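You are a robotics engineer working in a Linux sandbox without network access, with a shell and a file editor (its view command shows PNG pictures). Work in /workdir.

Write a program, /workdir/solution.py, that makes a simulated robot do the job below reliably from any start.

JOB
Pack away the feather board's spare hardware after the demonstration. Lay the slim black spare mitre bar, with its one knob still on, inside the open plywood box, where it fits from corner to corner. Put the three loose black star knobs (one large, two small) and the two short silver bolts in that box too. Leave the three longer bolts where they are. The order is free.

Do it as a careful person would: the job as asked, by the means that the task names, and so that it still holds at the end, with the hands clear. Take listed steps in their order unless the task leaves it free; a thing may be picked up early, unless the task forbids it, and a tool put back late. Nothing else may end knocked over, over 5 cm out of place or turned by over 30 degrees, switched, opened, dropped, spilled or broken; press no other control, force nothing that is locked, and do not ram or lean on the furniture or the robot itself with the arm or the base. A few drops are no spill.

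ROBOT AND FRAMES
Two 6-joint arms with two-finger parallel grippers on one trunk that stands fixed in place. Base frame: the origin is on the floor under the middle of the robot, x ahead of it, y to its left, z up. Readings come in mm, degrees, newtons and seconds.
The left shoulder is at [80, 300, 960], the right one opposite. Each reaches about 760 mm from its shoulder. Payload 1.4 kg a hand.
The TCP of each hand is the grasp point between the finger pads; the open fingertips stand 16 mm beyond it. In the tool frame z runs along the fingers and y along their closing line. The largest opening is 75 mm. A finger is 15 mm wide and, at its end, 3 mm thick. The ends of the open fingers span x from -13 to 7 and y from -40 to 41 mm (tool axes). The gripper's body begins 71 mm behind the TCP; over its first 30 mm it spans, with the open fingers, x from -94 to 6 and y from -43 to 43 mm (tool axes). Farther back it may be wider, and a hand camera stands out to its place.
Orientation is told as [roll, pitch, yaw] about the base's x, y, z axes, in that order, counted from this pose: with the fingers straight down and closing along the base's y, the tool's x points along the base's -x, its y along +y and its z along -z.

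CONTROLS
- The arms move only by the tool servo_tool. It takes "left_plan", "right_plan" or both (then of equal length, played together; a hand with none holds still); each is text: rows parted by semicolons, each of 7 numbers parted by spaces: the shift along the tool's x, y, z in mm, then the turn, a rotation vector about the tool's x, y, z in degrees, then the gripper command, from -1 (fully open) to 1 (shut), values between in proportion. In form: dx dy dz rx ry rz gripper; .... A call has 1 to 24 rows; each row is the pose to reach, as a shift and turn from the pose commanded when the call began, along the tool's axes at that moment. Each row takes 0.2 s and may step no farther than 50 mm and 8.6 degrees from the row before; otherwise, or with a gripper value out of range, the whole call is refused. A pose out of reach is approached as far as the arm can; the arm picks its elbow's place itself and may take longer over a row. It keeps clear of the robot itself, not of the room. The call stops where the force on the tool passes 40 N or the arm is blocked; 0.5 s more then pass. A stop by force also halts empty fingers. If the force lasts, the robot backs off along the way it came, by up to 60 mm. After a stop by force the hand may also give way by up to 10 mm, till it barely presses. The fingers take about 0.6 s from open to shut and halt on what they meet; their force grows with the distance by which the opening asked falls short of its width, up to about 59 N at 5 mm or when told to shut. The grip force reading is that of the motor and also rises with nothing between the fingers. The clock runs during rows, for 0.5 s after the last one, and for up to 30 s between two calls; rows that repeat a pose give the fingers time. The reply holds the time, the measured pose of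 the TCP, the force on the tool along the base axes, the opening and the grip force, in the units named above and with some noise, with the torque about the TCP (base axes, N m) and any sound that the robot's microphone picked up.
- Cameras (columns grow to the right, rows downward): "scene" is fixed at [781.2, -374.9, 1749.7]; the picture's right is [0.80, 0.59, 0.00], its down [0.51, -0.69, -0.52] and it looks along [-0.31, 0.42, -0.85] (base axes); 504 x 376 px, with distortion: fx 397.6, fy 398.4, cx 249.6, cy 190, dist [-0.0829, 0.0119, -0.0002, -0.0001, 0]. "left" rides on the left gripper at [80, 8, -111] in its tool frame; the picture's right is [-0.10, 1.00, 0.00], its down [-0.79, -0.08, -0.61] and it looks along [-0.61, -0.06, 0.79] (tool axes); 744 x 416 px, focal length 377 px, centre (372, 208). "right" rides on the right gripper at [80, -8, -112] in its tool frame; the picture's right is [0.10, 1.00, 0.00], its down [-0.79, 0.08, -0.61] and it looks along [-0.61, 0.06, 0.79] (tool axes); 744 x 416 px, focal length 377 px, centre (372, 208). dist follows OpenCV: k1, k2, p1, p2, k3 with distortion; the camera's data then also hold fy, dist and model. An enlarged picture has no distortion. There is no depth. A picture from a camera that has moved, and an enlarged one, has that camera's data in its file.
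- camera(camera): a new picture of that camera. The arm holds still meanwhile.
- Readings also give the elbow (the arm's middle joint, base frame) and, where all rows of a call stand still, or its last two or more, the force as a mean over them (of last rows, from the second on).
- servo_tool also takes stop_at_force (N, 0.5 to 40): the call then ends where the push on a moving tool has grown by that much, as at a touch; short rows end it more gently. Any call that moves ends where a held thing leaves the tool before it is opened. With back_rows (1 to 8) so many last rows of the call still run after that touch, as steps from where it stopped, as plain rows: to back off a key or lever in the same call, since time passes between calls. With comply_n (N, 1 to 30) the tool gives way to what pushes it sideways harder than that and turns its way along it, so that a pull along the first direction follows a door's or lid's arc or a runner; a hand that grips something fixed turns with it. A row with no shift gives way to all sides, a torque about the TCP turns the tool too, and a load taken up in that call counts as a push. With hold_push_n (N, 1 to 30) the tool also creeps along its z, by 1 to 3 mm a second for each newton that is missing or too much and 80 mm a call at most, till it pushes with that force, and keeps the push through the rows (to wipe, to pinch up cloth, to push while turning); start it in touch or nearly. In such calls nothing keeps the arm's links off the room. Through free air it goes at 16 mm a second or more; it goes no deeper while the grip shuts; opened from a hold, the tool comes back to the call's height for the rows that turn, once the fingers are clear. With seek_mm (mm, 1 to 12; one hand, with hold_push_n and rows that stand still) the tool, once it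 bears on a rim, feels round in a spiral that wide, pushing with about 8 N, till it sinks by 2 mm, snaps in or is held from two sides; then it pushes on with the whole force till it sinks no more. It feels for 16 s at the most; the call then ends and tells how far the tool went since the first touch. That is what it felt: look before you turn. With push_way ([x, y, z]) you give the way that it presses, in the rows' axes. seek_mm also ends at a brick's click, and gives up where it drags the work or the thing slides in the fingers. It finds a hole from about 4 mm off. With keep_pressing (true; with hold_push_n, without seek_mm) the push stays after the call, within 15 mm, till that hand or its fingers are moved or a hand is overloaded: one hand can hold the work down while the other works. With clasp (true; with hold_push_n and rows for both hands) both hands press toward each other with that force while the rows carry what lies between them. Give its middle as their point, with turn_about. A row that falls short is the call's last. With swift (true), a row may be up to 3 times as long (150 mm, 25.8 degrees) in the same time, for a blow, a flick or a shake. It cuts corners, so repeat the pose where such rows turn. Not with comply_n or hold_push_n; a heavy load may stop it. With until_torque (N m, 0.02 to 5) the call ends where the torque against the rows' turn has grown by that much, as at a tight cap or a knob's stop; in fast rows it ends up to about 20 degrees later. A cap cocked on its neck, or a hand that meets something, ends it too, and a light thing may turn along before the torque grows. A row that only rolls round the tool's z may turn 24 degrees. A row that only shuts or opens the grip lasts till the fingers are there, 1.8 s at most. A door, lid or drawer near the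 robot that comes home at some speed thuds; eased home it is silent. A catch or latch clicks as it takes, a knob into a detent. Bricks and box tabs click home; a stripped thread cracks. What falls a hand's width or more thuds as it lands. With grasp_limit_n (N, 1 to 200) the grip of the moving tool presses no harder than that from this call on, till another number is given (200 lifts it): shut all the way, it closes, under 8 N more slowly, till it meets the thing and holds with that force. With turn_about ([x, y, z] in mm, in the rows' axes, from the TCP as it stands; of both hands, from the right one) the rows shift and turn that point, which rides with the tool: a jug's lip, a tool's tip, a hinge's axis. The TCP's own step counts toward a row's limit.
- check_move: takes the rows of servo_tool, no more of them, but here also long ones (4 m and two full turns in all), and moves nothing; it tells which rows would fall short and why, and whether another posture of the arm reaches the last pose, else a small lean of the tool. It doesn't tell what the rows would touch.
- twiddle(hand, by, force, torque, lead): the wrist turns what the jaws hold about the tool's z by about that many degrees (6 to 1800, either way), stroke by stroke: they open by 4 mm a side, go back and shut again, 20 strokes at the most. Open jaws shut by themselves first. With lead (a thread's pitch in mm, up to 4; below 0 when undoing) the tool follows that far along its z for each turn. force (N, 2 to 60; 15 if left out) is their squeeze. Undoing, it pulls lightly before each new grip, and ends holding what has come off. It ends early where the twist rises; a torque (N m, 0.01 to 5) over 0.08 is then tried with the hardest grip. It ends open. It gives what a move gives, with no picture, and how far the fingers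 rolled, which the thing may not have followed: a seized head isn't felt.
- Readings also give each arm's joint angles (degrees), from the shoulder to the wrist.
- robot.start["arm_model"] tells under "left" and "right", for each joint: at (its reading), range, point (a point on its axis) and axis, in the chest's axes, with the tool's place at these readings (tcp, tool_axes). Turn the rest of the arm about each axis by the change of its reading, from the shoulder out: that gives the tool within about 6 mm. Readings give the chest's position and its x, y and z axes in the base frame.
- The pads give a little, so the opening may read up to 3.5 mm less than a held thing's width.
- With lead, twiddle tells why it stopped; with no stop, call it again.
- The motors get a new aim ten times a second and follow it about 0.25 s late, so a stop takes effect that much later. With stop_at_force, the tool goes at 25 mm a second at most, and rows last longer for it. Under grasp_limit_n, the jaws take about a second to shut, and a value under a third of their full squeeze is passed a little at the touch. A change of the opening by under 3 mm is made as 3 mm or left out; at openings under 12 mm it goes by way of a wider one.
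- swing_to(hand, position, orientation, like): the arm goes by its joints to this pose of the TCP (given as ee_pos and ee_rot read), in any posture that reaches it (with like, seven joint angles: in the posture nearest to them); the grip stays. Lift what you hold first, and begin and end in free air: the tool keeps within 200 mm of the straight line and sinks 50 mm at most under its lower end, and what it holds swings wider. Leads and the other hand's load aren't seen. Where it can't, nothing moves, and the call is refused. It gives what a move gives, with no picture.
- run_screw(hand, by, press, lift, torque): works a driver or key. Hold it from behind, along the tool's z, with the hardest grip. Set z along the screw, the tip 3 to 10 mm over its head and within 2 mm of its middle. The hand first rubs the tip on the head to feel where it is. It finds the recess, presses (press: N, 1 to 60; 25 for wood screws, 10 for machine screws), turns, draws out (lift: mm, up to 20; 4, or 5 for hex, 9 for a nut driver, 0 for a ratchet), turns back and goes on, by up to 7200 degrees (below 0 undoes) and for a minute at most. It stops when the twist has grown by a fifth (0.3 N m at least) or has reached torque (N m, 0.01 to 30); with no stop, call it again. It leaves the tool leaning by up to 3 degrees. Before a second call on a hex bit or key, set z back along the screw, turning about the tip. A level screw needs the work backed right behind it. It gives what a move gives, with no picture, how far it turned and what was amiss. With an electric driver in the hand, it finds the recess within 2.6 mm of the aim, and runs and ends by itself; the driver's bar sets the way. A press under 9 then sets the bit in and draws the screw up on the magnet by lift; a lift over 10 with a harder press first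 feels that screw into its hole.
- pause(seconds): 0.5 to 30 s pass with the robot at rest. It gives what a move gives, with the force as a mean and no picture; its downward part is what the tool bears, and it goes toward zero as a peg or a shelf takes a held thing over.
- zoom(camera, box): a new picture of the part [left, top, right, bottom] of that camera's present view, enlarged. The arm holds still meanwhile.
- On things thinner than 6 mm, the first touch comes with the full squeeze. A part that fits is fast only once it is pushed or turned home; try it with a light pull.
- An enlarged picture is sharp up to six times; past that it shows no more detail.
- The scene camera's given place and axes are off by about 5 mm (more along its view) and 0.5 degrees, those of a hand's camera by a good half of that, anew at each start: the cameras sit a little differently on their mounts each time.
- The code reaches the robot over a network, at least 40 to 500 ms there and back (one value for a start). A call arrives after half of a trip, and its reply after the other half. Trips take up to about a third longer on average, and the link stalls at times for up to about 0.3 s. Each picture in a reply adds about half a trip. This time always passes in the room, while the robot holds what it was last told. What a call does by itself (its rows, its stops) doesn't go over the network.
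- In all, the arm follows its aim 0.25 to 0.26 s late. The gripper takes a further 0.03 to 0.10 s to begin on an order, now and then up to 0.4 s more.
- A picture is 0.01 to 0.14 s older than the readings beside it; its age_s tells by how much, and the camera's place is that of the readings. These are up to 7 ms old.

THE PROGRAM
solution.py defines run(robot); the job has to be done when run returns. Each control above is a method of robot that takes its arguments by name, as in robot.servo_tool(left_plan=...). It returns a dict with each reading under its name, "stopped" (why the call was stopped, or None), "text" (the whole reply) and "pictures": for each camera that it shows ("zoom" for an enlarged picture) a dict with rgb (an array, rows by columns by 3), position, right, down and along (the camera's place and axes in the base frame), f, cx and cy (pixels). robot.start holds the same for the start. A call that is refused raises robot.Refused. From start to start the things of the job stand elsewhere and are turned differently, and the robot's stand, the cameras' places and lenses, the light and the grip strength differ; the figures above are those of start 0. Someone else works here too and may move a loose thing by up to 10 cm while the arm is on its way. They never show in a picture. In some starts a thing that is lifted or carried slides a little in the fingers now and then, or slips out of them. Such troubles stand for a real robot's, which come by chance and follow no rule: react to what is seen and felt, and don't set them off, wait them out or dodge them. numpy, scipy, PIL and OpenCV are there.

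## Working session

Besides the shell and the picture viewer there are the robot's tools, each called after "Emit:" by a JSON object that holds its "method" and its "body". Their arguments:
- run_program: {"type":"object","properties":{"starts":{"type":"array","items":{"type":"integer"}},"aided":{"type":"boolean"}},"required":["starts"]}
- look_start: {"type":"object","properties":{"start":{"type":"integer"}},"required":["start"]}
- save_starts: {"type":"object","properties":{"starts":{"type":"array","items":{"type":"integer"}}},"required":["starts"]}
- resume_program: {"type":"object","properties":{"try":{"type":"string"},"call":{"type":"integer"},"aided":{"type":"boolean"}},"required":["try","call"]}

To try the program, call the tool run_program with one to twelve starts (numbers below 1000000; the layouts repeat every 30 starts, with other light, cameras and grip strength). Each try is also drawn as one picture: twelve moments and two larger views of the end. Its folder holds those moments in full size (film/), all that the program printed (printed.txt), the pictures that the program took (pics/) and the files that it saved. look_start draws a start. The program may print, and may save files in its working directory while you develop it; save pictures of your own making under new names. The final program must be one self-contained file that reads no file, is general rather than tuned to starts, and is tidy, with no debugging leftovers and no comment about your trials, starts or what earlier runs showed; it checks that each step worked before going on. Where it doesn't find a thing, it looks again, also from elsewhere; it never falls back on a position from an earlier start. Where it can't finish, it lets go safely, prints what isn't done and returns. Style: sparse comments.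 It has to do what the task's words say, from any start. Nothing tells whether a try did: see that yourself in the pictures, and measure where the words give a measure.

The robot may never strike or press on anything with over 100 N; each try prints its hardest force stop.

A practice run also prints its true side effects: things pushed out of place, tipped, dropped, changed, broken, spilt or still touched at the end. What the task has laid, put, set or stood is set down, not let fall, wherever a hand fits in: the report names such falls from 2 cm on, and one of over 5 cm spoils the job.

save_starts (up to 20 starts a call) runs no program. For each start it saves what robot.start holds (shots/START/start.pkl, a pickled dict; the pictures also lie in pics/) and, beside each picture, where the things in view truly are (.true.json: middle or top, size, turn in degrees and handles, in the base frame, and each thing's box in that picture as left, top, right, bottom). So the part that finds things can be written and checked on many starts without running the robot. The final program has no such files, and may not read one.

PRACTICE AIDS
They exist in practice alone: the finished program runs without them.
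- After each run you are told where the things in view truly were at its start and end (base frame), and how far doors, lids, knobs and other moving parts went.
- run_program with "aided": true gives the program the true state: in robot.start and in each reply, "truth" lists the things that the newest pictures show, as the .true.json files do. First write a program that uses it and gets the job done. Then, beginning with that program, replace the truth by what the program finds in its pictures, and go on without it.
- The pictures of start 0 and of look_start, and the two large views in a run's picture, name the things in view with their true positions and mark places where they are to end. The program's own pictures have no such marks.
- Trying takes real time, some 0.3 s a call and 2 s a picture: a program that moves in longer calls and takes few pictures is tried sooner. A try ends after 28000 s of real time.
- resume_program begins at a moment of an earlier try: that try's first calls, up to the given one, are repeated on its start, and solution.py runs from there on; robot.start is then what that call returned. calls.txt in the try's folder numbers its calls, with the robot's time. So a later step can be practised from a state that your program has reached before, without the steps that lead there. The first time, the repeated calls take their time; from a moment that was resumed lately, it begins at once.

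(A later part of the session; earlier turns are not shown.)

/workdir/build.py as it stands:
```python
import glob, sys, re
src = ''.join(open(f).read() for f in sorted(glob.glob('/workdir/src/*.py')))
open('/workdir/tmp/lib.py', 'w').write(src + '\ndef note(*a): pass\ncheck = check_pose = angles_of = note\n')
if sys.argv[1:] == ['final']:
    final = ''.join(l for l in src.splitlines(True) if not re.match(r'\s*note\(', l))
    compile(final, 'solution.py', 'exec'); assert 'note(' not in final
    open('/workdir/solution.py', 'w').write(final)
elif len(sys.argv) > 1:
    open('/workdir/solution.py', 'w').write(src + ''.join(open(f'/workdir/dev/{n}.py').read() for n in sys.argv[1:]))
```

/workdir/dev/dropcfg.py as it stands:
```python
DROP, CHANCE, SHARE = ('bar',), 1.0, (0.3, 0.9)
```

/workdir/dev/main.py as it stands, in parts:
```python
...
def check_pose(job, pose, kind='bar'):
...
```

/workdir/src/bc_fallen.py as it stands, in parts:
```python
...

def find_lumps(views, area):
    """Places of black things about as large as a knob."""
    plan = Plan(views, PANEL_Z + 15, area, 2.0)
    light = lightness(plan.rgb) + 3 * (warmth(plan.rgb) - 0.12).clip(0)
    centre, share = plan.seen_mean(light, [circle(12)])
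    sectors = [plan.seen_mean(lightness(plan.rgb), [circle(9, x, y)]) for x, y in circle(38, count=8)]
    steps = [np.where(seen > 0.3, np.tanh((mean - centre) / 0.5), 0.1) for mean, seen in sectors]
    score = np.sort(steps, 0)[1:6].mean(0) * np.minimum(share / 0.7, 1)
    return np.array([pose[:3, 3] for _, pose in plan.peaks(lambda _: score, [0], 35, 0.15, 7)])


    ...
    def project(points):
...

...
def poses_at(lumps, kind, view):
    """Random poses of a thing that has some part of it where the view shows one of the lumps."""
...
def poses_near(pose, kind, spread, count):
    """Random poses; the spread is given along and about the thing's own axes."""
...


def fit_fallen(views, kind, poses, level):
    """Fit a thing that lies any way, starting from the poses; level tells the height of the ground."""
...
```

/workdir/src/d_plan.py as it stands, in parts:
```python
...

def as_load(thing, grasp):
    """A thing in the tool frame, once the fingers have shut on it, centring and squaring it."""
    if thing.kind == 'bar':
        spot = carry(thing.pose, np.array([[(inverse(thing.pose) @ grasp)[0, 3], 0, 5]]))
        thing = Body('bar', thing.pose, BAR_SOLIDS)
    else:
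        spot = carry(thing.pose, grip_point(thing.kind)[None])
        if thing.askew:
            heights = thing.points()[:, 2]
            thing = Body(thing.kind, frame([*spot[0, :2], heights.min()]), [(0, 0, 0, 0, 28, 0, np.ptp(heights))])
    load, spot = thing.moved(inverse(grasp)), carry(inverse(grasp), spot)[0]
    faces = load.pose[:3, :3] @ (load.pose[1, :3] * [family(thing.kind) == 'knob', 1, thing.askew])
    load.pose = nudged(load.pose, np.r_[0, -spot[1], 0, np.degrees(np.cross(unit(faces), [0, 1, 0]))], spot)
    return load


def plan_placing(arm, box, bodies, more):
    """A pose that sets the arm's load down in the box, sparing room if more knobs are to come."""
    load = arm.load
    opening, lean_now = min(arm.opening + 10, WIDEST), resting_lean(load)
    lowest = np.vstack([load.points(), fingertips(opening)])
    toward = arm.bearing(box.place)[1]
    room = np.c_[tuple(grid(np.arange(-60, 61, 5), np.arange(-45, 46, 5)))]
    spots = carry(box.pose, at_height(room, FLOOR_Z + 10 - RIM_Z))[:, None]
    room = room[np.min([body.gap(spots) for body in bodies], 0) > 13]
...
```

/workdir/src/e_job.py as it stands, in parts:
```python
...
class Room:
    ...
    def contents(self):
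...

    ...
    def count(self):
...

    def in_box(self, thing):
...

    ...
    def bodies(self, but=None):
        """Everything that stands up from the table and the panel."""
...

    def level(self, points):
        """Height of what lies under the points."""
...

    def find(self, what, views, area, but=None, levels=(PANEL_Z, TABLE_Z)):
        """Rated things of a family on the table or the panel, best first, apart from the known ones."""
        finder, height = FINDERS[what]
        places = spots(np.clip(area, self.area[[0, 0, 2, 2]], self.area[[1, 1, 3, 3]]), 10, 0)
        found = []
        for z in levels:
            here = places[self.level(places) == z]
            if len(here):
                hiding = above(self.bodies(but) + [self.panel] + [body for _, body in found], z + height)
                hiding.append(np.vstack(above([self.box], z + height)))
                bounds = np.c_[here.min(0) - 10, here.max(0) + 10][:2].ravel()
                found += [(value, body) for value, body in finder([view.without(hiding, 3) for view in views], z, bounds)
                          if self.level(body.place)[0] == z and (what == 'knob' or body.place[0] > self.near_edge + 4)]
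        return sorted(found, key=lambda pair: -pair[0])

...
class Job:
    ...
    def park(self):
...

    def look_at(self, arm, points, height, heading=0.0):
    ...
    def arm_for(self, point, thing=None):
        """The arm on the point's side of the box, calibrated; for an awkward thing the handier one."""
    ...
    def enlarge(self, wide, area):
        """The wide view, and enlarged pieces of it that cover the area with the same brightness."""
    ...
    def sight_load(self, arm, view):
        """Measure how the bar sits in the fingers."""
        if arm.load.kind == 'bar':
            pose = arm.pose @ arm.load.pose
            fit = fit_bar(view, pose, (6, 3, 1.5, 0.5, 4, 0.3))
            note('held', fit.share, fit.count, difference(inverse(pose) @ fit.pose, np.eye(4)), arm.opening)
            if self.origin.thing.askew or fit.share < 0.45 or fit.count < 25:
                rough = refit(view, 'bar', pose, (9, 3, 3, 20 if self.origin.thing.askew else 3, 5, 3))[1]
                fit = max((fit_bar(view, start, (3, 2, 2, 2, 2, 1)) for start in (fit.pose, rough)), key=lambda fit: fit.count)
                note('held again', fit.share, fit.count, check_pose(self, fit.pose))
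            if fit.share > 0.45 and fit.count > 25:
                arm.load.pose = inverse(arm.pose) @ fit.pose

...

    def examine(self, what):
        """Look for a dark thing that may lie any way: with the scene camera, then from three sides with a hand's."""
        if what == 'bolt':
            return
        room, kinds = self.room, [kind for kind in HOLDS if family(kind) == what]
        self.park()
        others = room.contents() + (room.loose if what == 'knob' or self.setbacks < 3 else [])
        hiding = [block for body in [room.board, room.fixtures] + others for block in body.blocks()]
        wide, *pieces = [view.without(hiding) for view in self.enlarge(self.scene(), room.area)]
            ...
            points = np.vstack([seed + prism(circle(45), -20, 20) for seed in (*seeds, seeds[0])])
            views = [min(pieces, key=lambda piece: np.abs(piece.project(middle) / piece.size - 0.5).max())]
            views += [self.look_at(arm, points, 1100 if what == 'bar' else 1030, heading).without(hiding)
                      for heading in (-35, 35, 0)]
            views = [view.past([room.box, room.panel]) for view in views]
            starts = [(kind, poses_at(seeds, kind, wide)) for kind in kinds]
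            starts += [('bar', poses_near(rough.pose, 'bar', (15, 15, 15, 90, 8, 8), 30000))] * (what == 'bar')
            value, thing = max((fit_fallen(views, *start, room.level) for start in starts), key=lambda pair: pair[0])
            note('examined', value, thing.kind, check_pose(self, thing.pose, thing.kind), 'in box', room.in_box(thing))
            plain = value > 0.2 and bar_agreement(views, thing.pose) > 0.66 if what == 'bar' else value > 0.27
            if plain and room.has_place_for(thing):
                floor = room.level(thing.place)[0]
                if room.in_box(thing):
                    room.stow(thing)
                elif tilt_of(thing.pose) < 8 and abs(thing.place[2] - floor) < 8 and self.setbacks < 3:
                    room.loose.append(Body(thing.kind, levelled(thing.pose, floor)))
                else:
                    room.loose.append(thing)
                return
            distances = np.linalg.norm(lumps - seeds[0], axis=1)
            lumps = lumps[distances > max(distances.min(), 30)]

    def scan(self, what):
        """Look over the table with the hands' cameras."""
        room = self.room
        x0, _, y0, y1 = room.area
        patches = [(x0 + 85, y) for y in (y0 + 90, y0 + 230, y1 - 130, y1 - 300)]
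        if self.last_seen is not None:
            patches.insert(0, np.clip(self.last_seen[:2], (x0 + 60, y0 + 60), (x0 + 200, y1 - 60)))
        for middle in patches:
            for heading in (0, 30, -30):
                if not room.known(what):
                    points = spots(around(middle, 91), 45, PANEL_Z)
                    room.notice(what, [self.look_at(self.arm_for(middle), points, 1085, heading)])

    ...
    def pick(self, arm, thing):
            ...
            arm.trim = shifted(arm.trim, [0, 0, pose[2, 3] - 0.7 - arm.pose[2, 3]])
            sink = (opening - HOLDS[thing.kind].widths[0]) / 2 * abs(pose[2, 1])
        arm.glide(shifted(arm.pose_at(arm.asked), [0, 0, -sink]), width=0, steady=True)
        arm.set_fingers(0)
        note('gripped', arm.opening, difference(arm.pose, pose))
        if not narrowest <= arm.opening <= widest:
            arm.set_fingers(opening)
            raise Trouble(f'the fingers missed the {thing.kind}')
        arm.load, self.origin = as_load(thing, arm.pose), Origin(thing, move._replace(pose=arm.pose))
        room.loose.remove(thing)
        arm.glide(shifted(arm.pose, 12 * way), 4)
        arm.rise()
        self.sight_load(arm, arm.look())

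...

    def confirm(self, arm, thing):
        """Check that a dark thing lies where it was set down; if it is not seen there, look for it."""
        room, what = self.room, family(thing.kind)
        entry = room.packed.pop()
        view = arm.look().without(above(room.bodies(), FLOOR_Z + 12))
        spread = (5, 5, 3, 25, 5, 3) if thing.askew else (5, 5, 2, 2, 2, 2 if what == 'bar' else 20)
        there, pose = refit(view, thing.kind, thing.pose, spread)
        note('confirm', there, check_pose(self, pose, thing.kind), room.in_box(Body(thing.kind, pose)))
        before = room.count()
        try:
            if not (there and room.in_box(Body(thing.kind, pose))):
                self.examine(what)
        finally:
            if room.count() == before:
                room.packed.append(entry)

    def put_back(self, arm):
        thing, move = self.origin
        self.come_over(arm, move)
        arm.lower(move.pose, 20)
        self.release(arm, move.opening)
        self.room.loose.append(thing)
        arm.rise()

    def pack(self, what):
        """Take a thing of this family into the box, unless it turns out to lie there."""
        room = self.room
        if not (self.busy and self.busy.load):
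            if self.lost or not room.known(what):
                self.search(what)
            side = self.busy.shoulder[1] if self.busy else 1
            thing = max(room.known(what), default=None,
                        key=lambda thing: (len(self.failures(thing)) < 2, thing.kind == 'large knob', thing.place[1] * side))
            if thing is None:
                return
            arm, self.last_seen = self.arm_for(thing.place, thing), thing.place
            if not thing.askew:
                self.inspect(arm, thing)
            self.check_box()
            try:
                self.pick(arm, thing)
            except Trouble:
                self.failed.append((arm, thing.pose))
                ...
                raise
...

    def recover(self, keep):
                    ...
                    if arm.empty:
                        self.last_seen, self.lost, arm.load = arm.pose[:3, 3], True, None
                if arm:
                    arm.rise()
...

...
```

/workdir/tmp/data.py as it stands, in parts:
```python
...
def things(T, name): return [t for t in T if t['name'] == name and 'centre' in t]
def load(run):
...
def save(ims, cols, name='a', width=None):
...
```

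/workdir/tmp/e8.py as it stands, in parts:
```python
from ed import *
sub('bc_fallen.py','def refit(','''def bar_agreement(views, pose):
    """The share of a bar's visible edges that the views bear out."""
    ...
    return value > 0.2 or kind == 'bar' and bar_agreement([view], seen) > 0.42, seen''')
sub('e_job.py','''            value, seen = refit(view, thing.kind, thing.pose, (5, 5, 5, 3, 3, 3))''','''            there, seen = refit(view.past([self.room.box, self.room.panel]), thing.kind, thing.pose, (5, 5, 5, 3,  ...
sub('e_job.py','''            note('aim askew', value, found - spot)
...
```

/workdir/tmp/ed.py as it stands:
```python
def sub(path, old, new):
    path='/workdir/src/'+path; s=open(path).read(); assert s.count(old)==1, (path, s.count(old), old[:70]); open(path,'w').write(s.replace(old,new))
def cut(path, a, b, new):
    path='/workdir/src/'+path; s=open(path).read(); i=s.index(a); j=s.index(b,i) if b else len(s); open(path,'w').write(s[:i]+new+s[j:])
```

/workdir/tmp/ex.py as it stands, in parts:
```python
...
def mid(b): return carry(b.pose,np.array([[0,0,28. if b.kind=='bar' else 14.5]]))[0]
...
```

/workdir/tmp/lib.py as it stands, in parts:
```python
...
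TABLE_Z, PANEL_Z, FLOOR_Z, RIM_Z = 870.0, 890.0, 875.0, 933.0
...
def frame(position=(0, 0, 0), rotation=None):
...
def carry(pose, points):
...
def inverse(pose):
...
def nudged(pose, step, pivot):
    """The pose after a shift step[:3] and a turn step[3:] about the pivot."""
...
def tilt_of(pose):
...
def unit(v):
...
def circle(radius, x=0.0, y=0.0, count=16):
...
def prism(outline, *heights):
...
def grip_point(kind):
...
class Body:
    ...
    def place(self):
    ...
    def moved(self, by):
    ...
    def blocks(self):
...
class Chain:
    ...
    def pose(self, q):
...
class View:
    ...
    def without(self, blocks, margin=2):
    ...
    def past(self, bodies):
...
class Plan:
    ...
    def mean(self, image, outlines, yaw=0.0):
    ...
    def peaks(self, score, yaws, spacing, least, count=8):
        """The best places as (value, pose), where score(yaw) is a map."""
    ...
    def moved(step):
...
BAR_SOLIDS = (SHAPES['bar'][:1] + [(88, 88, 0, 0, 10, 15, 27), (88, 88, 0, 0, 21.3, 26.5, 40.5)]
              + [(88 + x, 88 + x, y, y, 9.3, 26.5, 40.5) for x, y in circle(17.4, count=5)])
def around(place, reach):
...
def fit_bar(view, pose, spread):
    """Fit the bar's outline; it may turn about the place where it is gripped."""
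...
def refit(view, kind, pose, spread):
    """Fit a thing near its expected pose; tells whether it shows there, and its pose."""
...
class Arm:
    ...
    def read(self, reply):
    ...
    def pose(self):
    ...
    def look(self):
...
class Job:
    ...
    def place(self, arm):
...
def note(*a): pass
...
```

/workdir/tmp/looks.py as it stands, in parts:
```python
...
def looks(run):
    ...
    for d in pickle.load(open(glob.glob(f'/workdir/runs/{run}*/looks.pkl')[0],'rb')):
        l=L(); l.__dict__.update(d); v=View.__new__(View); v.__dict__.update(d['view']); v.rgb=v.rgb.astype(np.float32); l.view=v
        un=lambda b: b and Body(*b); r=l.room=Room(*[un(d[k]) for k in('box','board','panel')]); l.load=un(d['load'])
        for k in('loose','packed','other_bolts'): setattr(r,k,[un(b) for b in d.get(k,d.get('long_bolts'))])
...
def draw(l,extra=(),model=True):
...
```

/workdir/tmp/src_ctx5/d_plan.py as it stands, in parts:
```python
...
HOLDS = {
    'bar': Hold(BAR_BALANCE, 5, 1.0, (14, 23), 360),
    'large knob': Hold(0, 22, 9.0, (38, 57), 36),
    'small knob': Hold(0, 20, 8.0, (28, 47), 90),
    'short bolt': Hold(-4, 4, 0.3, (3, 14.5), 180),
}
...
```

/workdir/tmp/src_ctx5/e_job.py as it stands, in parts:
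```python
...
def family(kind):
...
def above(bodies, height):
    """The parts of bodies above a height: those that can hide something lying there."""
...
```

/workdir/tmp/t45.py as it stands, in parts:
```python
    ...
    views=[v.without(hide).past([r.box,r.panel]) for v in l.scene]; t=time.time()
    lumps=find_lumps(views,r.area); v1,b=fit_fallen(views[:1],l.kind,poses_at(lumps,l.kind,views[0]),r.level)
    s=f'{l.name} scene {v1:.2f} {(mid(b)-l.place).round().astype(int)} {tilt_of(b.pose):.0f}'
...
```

View /workdir/tmp/a.png

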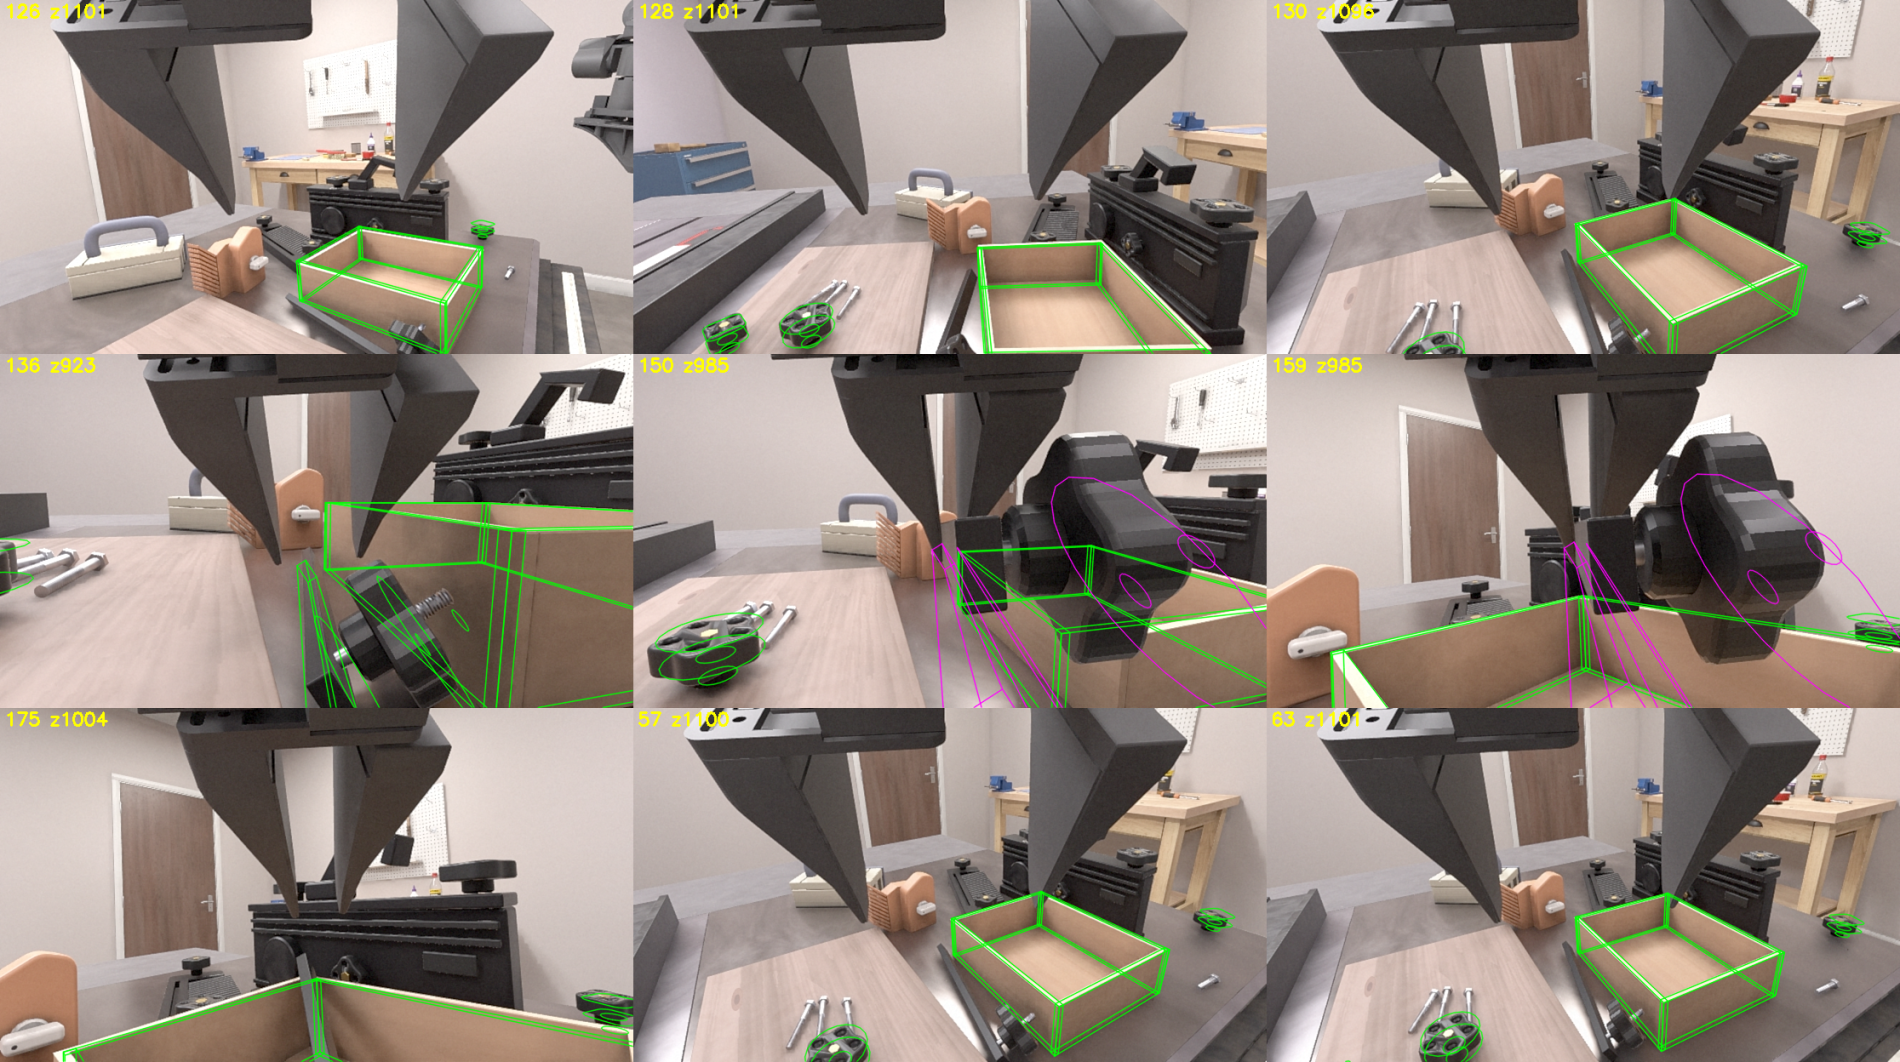

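```bash
cd /workdir/tmp && cat > t65.py <<'E'
from ex import *
ims=[]
for run,ns in (('032_start34',(150,152,156,159)),('032_start31',(82,86)),('030_start37',(172,)),('030_start32',(84,))):
  K=looks(run)
  for n in ns:
    l=K[n]; pose=l.pose@l.load.pose; s=f'{n} {l.opening}'
    t=things(l.truth,'spare mitre bar'); off=np.r_[l.room.box.place[:2]-np.array(things(K[min(K)].truth,'plywood box')[0]['centre'][:2]),0]
    for spread in ((9,3,3,20,5,3),(15,6,6,30,6,6),(20,8,8,40,10,10)):
        rough=refit(l.view,'bar',pose,spread)[1]; f=fit_bar(l.view,rough,(3,2,2,2,2,1))
        s+=f' | {f.share:.2f} {f.count} {tilt_of(f.pose):.0f}/{t and t[0]["tilt"]} {t and (mid(Body("bar",f.pose))-t[0]["centre"]-off).round().astype(int)}'
    print(s); ims.append(draw(l,[Body('bar',f.pose,BAR_SOLIDS)],False))
save(ims[:4],2,width=1100)
E
python3 t65.py
```

```text
150 8.1 | 0.29 41 70/85 [-16  -4  -4] | 0.40 44 80/85 [ -6 -10 -20] | 0.51 53 24/85 [ 13   0 -16]
152 8.1 | 0.25 25 12/88 [-2 23  3] | 0.34 35 35/88 [-2  6 -6] | 0.56 68 41/88 [14 23 -1]
156 8.1 | 0.17 20 18/88 [-4 32  1] | 0.60 62 27/88 [26 37  2] | 0.73 54 22/88 [37 32  0]
159 8.1 | 0.23 25 19/87 [ 3 33 -3] | 0.57 60 38/87 [32 27 -7] | 0.59 47 20/87 [39 31 -6]
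82 19.4 | 0.73 69 147/147 [-1 -1 -3] | 0.70 70 147/147 [-1 -1 -2] | 0.74 68 147/147 [ 0 -2 -1]
86 19.4 | 0.76 68 151/150 [ 0  0 -1] | 0.73 65 151/150 [ 0  0 -1] | 0.76 68 151/150 [ 0  0 -1]Traceback (most recent call last):
  File "/workdir/tmp/t65.py", line 9, in <module>
    rough=refit(l.view,'bar',pose,spread)[1]; f=fit_bar(l.view,rough,(3,2,2,2,2,1))
          ~~~~~^^^^^^^^^^^^^^^^^^^^^^^^^^
  File "/workdir/tmp/lib.py", line 890, in refit
    value, seen = fit_outline([view], kind, poses_near(pose, kind, spread, 4000), spread, cost)
                  ~~~~~~~~~~~^^^^^^^^^^^^^^^^^^^^^^^^^^^^^^^^^^^^^^^^^^^^^^^^^^^^^^^^^^^^^^^^^^
  File "/workdir/tmp/lib.py", line 830, in fit_outline
    values = np.concatenate([match(part) for part in np.array_split(poses, 1 + len(poses) // 3500)])
                             ~~~~~^^^^^^
  File "/workdir/tmp/lib.py", line 826, in match
    return np.mean([outline_contrast(view, parts, poses, reach)
                    ~~~~~~~~~~~~~~~~^^^^^^^^^^^^^^^^^^^^^^^^^^^
  File "/workdir/tmp/lib.py", line 805, in outline_contrast
    seen = (within * without > 0) & (view.lookup(view.cover, inner) < carry(poses, corners.mean(0)[None])[..., 2])
                                                 ^^^^^^^^^^
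AttributeError: 'View' object has no attribute 'cover'
```

View /workdir/tmp/a.png

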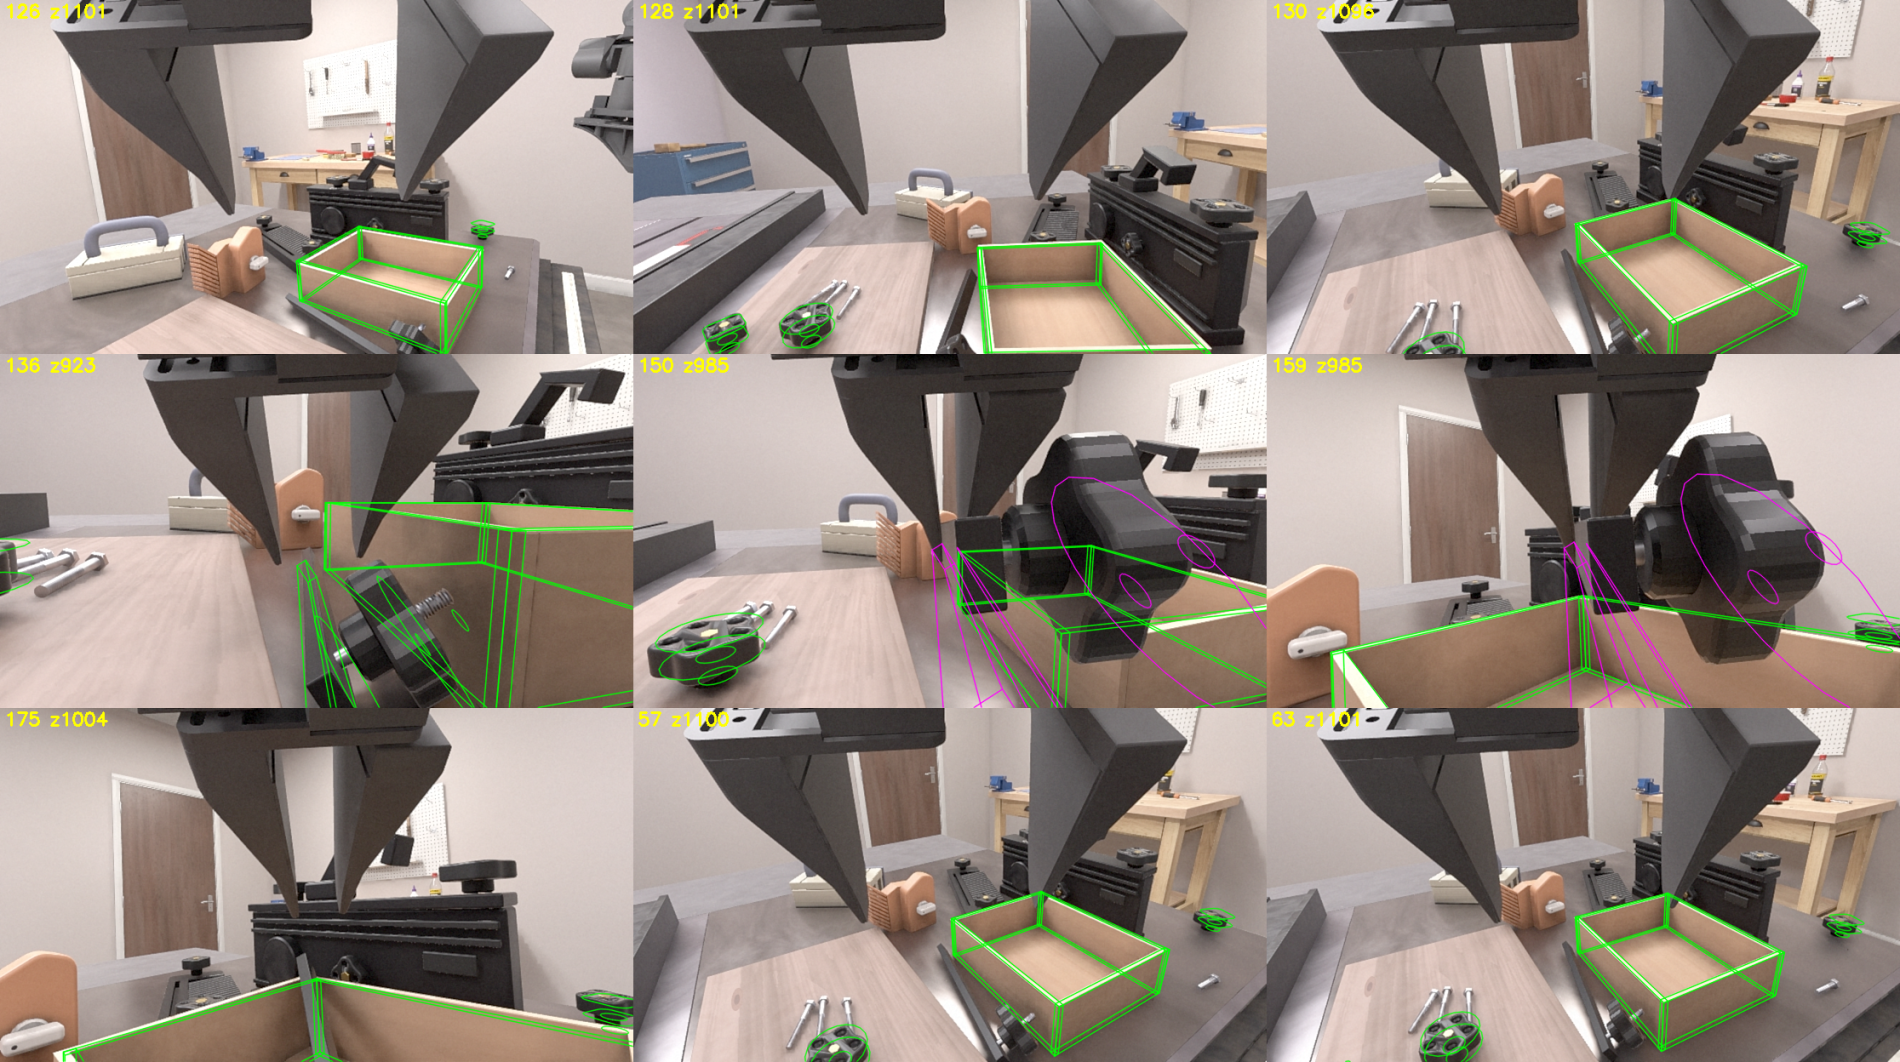

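```bash
cd /workdir/tmp && cat > e9.py <<'E'
from ed import *
cut('d_plan.py','def as_load(','def plan_placing(','''def as_load(thing, grasp, opening):
    """A thing in the tool frame, once the fingers have shut on it, centring and squaring it."""
    spot, free = carry(thing.pose, grip_point(thing.kind)[None]), [family(thing.kind) == 'knob', 1, 0]
    if thing.kind == 'bar':
        # The opening tells whether the bar is held by its faces, its sides or its corners.
        free = [0, opening > 13, opening < 13 or opening > 18.4] if thing.askew else free
        spot = carry(thing.pose, np.array([[(inverse(thing.pose) @ grasp)[0, 3], 0, 5]]))
        thing = Body('bar', thing.pose, BAR_SOLIDS)
    elif thing.askew:
        heights = thing.points()[:, 2]
        thing = Body(thing.kind, frame([*spot[0, :2], heights.min()]), [(0, 0, 0, 0, 28, 0, np.ptp(heights))])
    load, spot = thing.moved(inverse(grasp)), carry(inverse(grasp), spot)[0]
    faces = unit(load.pose[:3, :3] @ (load.pose[1, :3] * free))
    twist = unit(np.cross(faces, [0, 1, 0])) * np.degrees(np.arccos(min(faces[1], 1)))
    load.pose = nudged(load.pose, np.r_[0, -spot[1], 0, twist], spot)
    return load


''')
sub('e_job.py','as_load(thing, arm.pose),','as_load(thing, arm.pose, arm.opening),')
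sub('e_job.py','''                rough = refit(view, 'bar', pose, (9, 3, 3, 20 if self.origin.thing.askew else 3, 5, 3))[1]
''','''                # It can slide along the pads and turn about their closing line.
                _, y, z = np.abs(arm.load.pose[1, :3])
                roll = 2 + 8 * self.origin.thing.askew
                rough = refit(view, 'bar', pose, (10, 1 + 4 * z, 1 + 4 * y, roll, 1 + 5 * y, 1 + 5 * z))[1]
''')
cut('e_job.py','    def examine(self, what):','            note(\'examined\'','''    def guesses(self, kind, views):
        """Rough poses of a dark thing: where it was last, then at the lumps in the scene camera's views."""
        if self.last_seen:
            yield self.last_seen.pose
        lumps = find_lumps(views, self.room.area, 7)
        for _ in range(4):
            if len(lumps):
                rough = fit_fallen(views[:1], kind, poses_at(lumps, kind, views[0]), self.room.level)[1]
                yield rough.pose
                distances = np.linalg.norm(lumps - rough.blocks()[1].mean(0), axis=1)
                lumps = lumps[distances > max(distances.min(), 30)]

    def examine(self, what):
        """Look for a dark thing that may lie any way, with the scene camera and from three sides with a hand's."""
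        if what == 'bolt':
            return
        room, kinds = self.room, [kind for kind in HOLDS if family(kind) == what]
        self.park()
        others = room.contents() + (room.loose if what == 'knob' or self.setbacks < 3 else [])
        hiding = [block for body in [room.board, room.fixtures] + others for block in body.blocks()]

        def cleared(view):
            return view.without(hiding).past([room.box, room.panel])

        scene = [cleared(view) for view in self.enlarge(self.scene(), room.area)]
        for guess in self.guesses(kinds[0], scene):
            marks = carry(guess, np.array([[88, 0, 30], [88, 0, 0], [0, 0, 5], [-60, 0, 5]] if what == 'bar' else [[0, 0, 18]]))
            middle, points = marks.mean(0), np.vstack([mark + prism(circle(50), -20, 20) for mark in marks])
            views = [min(scene[1:], key=lambda piece: np.abs(piece.project(middle) / piece.size - 0.5).max())]
            views += [cleared(self.look_at(self.arm_for(middle), points, 1100 if what == 'bar' else 1050, heading))
                      for heading in (-35, 35, 0)]
            lumps = np.vstack([marks[:1], find_lumps(views[1:], around(middle, 130), 3)])
            starts = [(kind, poses_at(lumps, kind, views[-1])) for kind in kinds]
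            starts += [('bar', poses_near(guess, 'bar', (18, 18, 15, 90, 8, 10), 40000))] * (what == 'bar')
            value, thing = max((fit_fallen(views, *start, room.level) for start in starts), key=lambda pair: pair[0])
''')
cut('e_job.py','''            distances = np.linalg.norm(lumps - seeds[0], axis=1)''','''
    def scan(''','')
sub('bc_fallen.py','def find_lumps(views, area):','def find_lumps(views, area, count):')
sub('bc_fallen.py','''np.array([pose[:3, 3] for _, pose in plan.peaks(lambda _: score, [0], 35, 0.15, 7)])''','''np.reshape([pose[:3, 3] for _, pose in plan.peaks(lambda _: score, [0], 35, 0.15, count)], (-1, 3))''')
sub('e_job.py','''        if self.last_seen is not None:
            patches.insert(0, np.clip(self.last_seen[:2],''','''        if self.last_seen:
            patches.insert(0, np.clip(self.last_seen.place[:2],''')
sub('e_job.py','''self.arm_for(thing.place, thing), thing.place
''','''self.arm_for(thing.place, thing), thing
''')
sub('e_job.py','''                        self.last_seen, self.lost, arm.load = arm.pose[:3, 3], True, None
''','''                        self.last_seen, self.lost, arm.load = self.room.dropped(arm.load.moved(arm.pose)), True, None
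''')
sub('e_job.py','''    def find(self, what, views''','''    def dropped(self, thing):
        return thing.moved(frame((0, 0, self.level(thing.place)[0] - thing.points()[:, 2].min())))

    def find(self, what, views''')
sub('e_job.py','''        before = room.count()
        try:
            if not (there and room.in_box(Body(thing.kind, pose))):
                self.examine(what)
''','''        before, self.last_seen = room.count(), thing
        try:
            if not (there and room.in_box(Body(thing.kind, pose))):
                self.examine(what)
''')
sub('e_job.py','''            if room.count() == before:
                room.packed.append(entry)
''','''            if room.count() == before:
                room.packed.append(entry)
            self.last_seen = None
''')
E
python3 e9.py && cd .. && python3 build.py && cd tmp && python3 - <<'E'
for f in ('ex.py','t45.py'):
    s=open(f).read().replace('find_lumps(views,r.area)','find_lumps(views,r.area,7)'); open(f,'w').write(s)
s=open('looks.py').read().replace("l.view=v\n","l.view=v; v.__dict__.setdefault('cover',np.zeros(v.free.shape))\n"); open('looks.py','w').write(s)
E
cat > t65.py <<'E'
from ex import *
ims=[]
for run,ns in (('032_start34',(150,152,156,159)),('032_start31',(82,86)),('030_start37',(172,)),('030_start32',(84,))):
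  K=looks(run); load=None
  for n in ns:
    l=K[n]; s=f'{n} {l.opening}'
    if load is None: load=as_load(l.load.moved(l.pose),l.pose,l.opening)
    pose=l.pose@load.pose
    t=things(l.truth,'spare mitre bar'); off=np.r_[l.room.box.place[:2]-np.array(things(K[min(K)].truth,'plywood box')[0]['centre'][:2]),0]
    _,y,z=np.abs(load.pose[1,:3])
    for k in range(2):
        rough=refit(l.view,'bar',pose,(10,1+4*z,1+4*y,10,1+5*y,1+5*z))[1]; f=fit_bar(l.view,rough,(3,2,2,2,2,1))
        s+=f' | {f.share:.2f} {f.count} {tilt_of(f.pose):.0f}/{t and t[0]["tilt"]} {t and (mid(Body("bar",f.pose))-t[0]["centre"]-off).round().astype(int)}'
    if f.share>.45: load.pose=inverse(l.pose)@f.pose
    print(s)
E
python3 t65.py
```

```text
150 8.1 | 0.29 36 78/85 [-28  -2  -9] | 0.43 43 83/85 [-5 -5 -9]
152 8.1 | 0.53 52 89/88 [  0  -1 -18] | 0.23 30 93/88 [-10   4 -20]
156 8.1 | 0.28 35 108/88 [  1  12 -18] | 0.52 51 91/88 [  2  15 -15]
159 8.1 | 0.39 29 93/87 [ 10  13 -14] | 0.46 36 96/87 [ 12   9 -14]
82 19.4 | 0.75 76 147/147 [-1 -1 -3] | 0.68 60 147/147 [-1 -1 -4]
86 19.4 | 0.70 71 151/150 [ 1  1 -3] | 0.69 74 151/150 [ 1  1 -3]
172 19.2 | 0.66 49 148/147 [ 0 -3  2] | 0.71 58 148/147 [ 0 -2  4]
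84 19.4 | 0.69 63 145/146 [ 2 -1 -1] | 0.68 63 145/146 [ 2 -1  0]
```

```bash
cd /workdir/tmp && cat > e10.py <<'E'
from ed import *
sub('e_job.py','''                note('held again', fit.share, fit.count, check_pose(self, fit.pose))
            if fit.share > 0.45 and fit.count > 25:
''','''                note('held again', fit.share, fit.count, check_pose(self, fit.pose))
            if fit.share > 0.45 + 0.1 * self.origin.thing.askew and fit.count > 25:
''')
cut('e_job.py','    def confirm(','    def put_back(','''    def confirm(self, arm, thing):
        """Check that a dark thing lies where it was set down; if it is not seen there, look for it."""
        room, what = self.room, family(thing.kind)
        view = arm.look().without(above([body for body in room.bodies()[:-1]], FLOOR_Z + 12))
        spread = (5, 5, 3, 25, 5, 3) if thing.askew else (5, 5, 2, 2, 2, 2 if what == 'bar' else 20)
        there, pose = refit(view, thing.kind, thing.pose, spread)
''' if False else open('/workdir/src/e_job.py').read().split('    def put_back(')[0].split('    def confirm(')[1].join(['    def confirm(','']))
E
python3 e10.py && cd .. && python3 build.py rec main drop dropcfg short && sed -n '/def confirm/,/def put_back/p' src/e_job.py
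```

```text
    def confirm(self, arm, thing):
        """Check that a dark thing lies where it was set down; if it is not seen there, look for it."""
        room, what = self.room, family(thing.kind)
        entry = room.packed.pop()
        view = arm.look().without(above(room.bodies(), FLOOR_Z + 12))
        spread = (5, 5, 3, 25, 5, 3) if thing.askew else (5, 5, 2, 2, 2, 2 if what == 'bar' else 20)
        there, pose = refit(view, thing.kind, thing.pose, spread)
        note('confirm', there, check_pose(self, pose, thing.kind), room.in_box(Body(thing.kind, pose)))
        before, self.last_seen = room.count(), thing
        try:
            if not (there and room.in_box(Body(thing.kind, pose))):
                self.examine(what)
        finally:
            if room.count() == before:
                room.packed.append(entry)
            self.last_seen = None

    def put_back(self, arm):
```

Emit:
{"method": "run_program", "body": {"starts": [34], "aided": true}}

```text
start 34: the program ran to its end; ended at 210 s after 115 calls; force stops 0; side effects: none; picture: runs/033_start34/film.png
truly, at the start (base frame, mm): spare mitre bar middle [589.0, 127.0, 918.0], turned 144.0 degrees; plywood box top [591.0, -73.0, 875.0], turned 176.0 degrees; large star knob middle [577.0, 210.0, 905.0], turned 110.0 degrees; plywood box middle [591.0, -73.0, 901.0], turned 176.0 degrees; small four-lobed knob middle [514.0, -377.0, 883.0], turned 109.0 degrees; small four-lobed knob middle [575.0, 297.0, 903.0], turned 89.0 degrees; short hex bolt middle [462.0, 103.0, 894.0], turned 179.0 degrees; short hex bolt middle [452.0, -218.0, 874.0], turned -180.0 degrees; threaded star knob middle [518.0, 178.0, 918.0], turned 144.0 degrees; tall board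 far knob middle [570.0, -227.0, 1013.0], turned to 0.0 degrees (shut 0.0, open 270.0); walnut panel middle [627.0, 208.0, 880.0], turned 88.0 degrees; hex bolt middle [635.0, 183.0, 894.0], turned -94.0 degrees; hex bolt middle [658.0, 230.0, 894.0], turned -116.0 degrees; hex bolt middle [652.0, 210.0, 894.0], turned -102.0 degrees; tall board side knob middle [675.0, -204.0, 930.0], turned to 0.0 degrees (shut 0.0, open 270.0); tall board comb middle [696.0, -262.0, 939.0], slid to 0.0 (shut 0.0, open 9.0)
truly, at the end (base frame, mm): spare mitre bar middle [599.0, -83.0, 903.0], turned 139.0 degrees; plywood box top [591.0, -73.0, 875.0], turned 176.0 degrees; large star knob middle [577.0, 210.0, 905.0], turned 110.0 degrees; plywood box middle [591.0, -73.0, 901.0], turned 176.0 degrees; small four-lobed knob middle [514.0, -377.0, 883.0], turned 109.0 degrees; small four-lobed knob middle [575.0, 297.0, 903.0], turned 89.0 degrees; short hex bolt middle [462.0, 103.0, 894.0], turned 179.0 degrees; short hex bolt middle [452.0, -218.0, 874.0], turned -180.0 degrees; tall board far knob middle [570.0, -227.0, 1013.0], turned to 0.0 degrees (shut 0.0, open 270.0); plywood board middle [594.0, 553.0, 879.0], turned 90.0 degrees; teal board fifth feather middle [515.0, 683.0, 880.0], turned to 0.0 degrees (shut 0.0, open 14.0); teal board fourth feather middle [539.0, 683.0, 880.0], turned to 0.0 degrees (shut 0.0, open 14.0); teal board third feather middle [563.0, 683.0, 880.0], turned to 0.0 degrees (shut 0.0, open 14.0)
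truly, parts that move: tall board far knob turns from 0 (shut) to 270 (open) degrees: 0 at the start, 0 to 0 on the way, 0 at the end; tall board side knob turns from 0 (shut) to 270 (open) degrees: 0 at the start, 0 to 0 on the way, 0 at the end; tall board comb slides from 0 (shut) to 9 (open) mm: 0 at the start, 0 to 0 on the way, 0 at the end; hold-down arm turns from 0 (shut) to 60 (open) degrees: -0 at the start, -0 to -0 on the way, -0 at the end; teal board fifth feather turns from 0 (shut) to 14 (open) degrees: 0 at the start, 0 to 0 on the way, 0 at the end; tall board near knob turns from 0 (shut) to 270 (open) degrees: 0 at the start, 0 to 0 on the way, 0 at the end; teal board fourth feather turns from 0 (shut) to 14 (open) degrees: 0 at the start, 0 to 0 on the way, 0 at the end; teal board third feather turns from 0 (shut) to 14 (open) degrees: 0 at the start, 0 to 0 on the way, 0 at the end
Setback: emulated slip
Setback: the fingers missed the bar
The bar, three knobs and two short bolts are in the box.
```

```bash
cd /workdir/tmp && cat > e11.py <<'E'
from ed import *
sub('e_job.py','''        note('confirm', there, check_pose(self, pose, thing.kind), room.in_box(Body(thing.kind, pose)))
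        before, self.last_seen = room.count(), thing
        try:
            if not (there and room.in_box(Body(thing.kind, pose))):
                self.examine(what)
        finally:
            if room.count() == before:
                room.packed.append(entry)
            self.last_seen = None
''','''        before, seen, self.last_seen = room.count(), Body(thing.kind, pose), thing
        note('confirm', there, check_pose(self, pose, thing.kind), room.in_box(seen))
        try:
            if not (there and room.in_box(seen)):
                self.examine(what)
                if room.count() == before and there:
                    room.loose.append(seen)
        finally:
            if room.count() == before:
                room.packed.append(entry)
            self.last_seen = None
''')
E
python3 e11.py; cd ..; cat > tmp/r.sh <<'E'
#!/bin/bash
# r.sh RUN : from a drop to the next confirm
for f in /workdir/runs/$1*/notes.txt; do echo "== $(basename $(dirname $f))"; awk '/\] DROP/{p=1} p{print} /\] (confirm|END)/{p=0}' $f | grep -vE '\]    (step|notice)|\] (cal|rim|DROP|refit|held [0-9]|found|touched|down) |emulated' | sed -E 's/true yaw//; s/\. / /g; s/\.\]/]/g' | tr -s ' ' | cut -c1-${2:-125}; done
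E
tmp/r.sh 033; echo "DROP, CHANCE, SHARE = ('knob', 'bolt'), 0.6, (0.0, 1.0)" > dev/dropcfg.py; python3 build.py rec main drop dropcfg
```

```text
== 033_start34
[41] FELL [([610.0, 51.0, 898.0], 0, [870.0, 926.0])]
[55] examined 0.24 bar [594 45 897] tilt 4/0 err [-16 -6 -1] knob [-18 -8 1] in box False
[57] bar fit 0.57 121
[58] grasp bar [592 43 870] yaw 165 err [-17.6 -7.9] 165 tilt 0 z [870.0, 926.0] cost 54 [-15 43 -0] 23.0 [35.7]
[63] bar fit 0.64 57
[63] aim [-4.6 0.4 0 ] 0.4 [588 44 870] yaw 166 err [-22.2 -7.4] 165 tilt 0 z [870.0, 926.0]
[72] gripped 0.0 [ 5.9 -5 -0.3 -1 -2 -0.1]
[73] TROUBLE the fingers missed the bar
[77] bar fit 0.59 122
[78] grasp bar [592 43 870] yaw 165 err [-22.6 -4.9] 165 tilt 0 z [870.0, 926.0] cost 53 [-15 41 -1] 24.48 [24.5]
[81] bar fit 0.8 66
[81] aim [-4.7 0.4 0 ] 0.11 [588 44 870] yaw 165 err [-27.3 -4.4] 165 tilt 0 z [870.0, 926.0]
[93] gripped 17.4 [ 0.2 -1 -0.5 -0.3 -0.6 -0.1]
[96] held 0.69 68 [ 1.4 1.6 0.3 -0.4 -3.1 -0.1] 17.4
[96] placing bar cost 21 [-41 48 0] [ -0.9 3.4 -50.7] [20]
[98] held 0.55 51 [ 2.4 1.4 1.1 0.3 0.2 -0 ] 17.4
[101] held 0.63 60 [ 0.9 -1 -0.5 -0.6 0.1 -0 ] 17.4
[112] placed [576 -88 875] yaw 139 err [-23.2 -4.6] 139 tilt 0 z [875.0, 931.0]
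[113] confirm True [575 -87 903] tilt 0/0 err [-24 -4 -0] knob [-25 -3 -0] True
```

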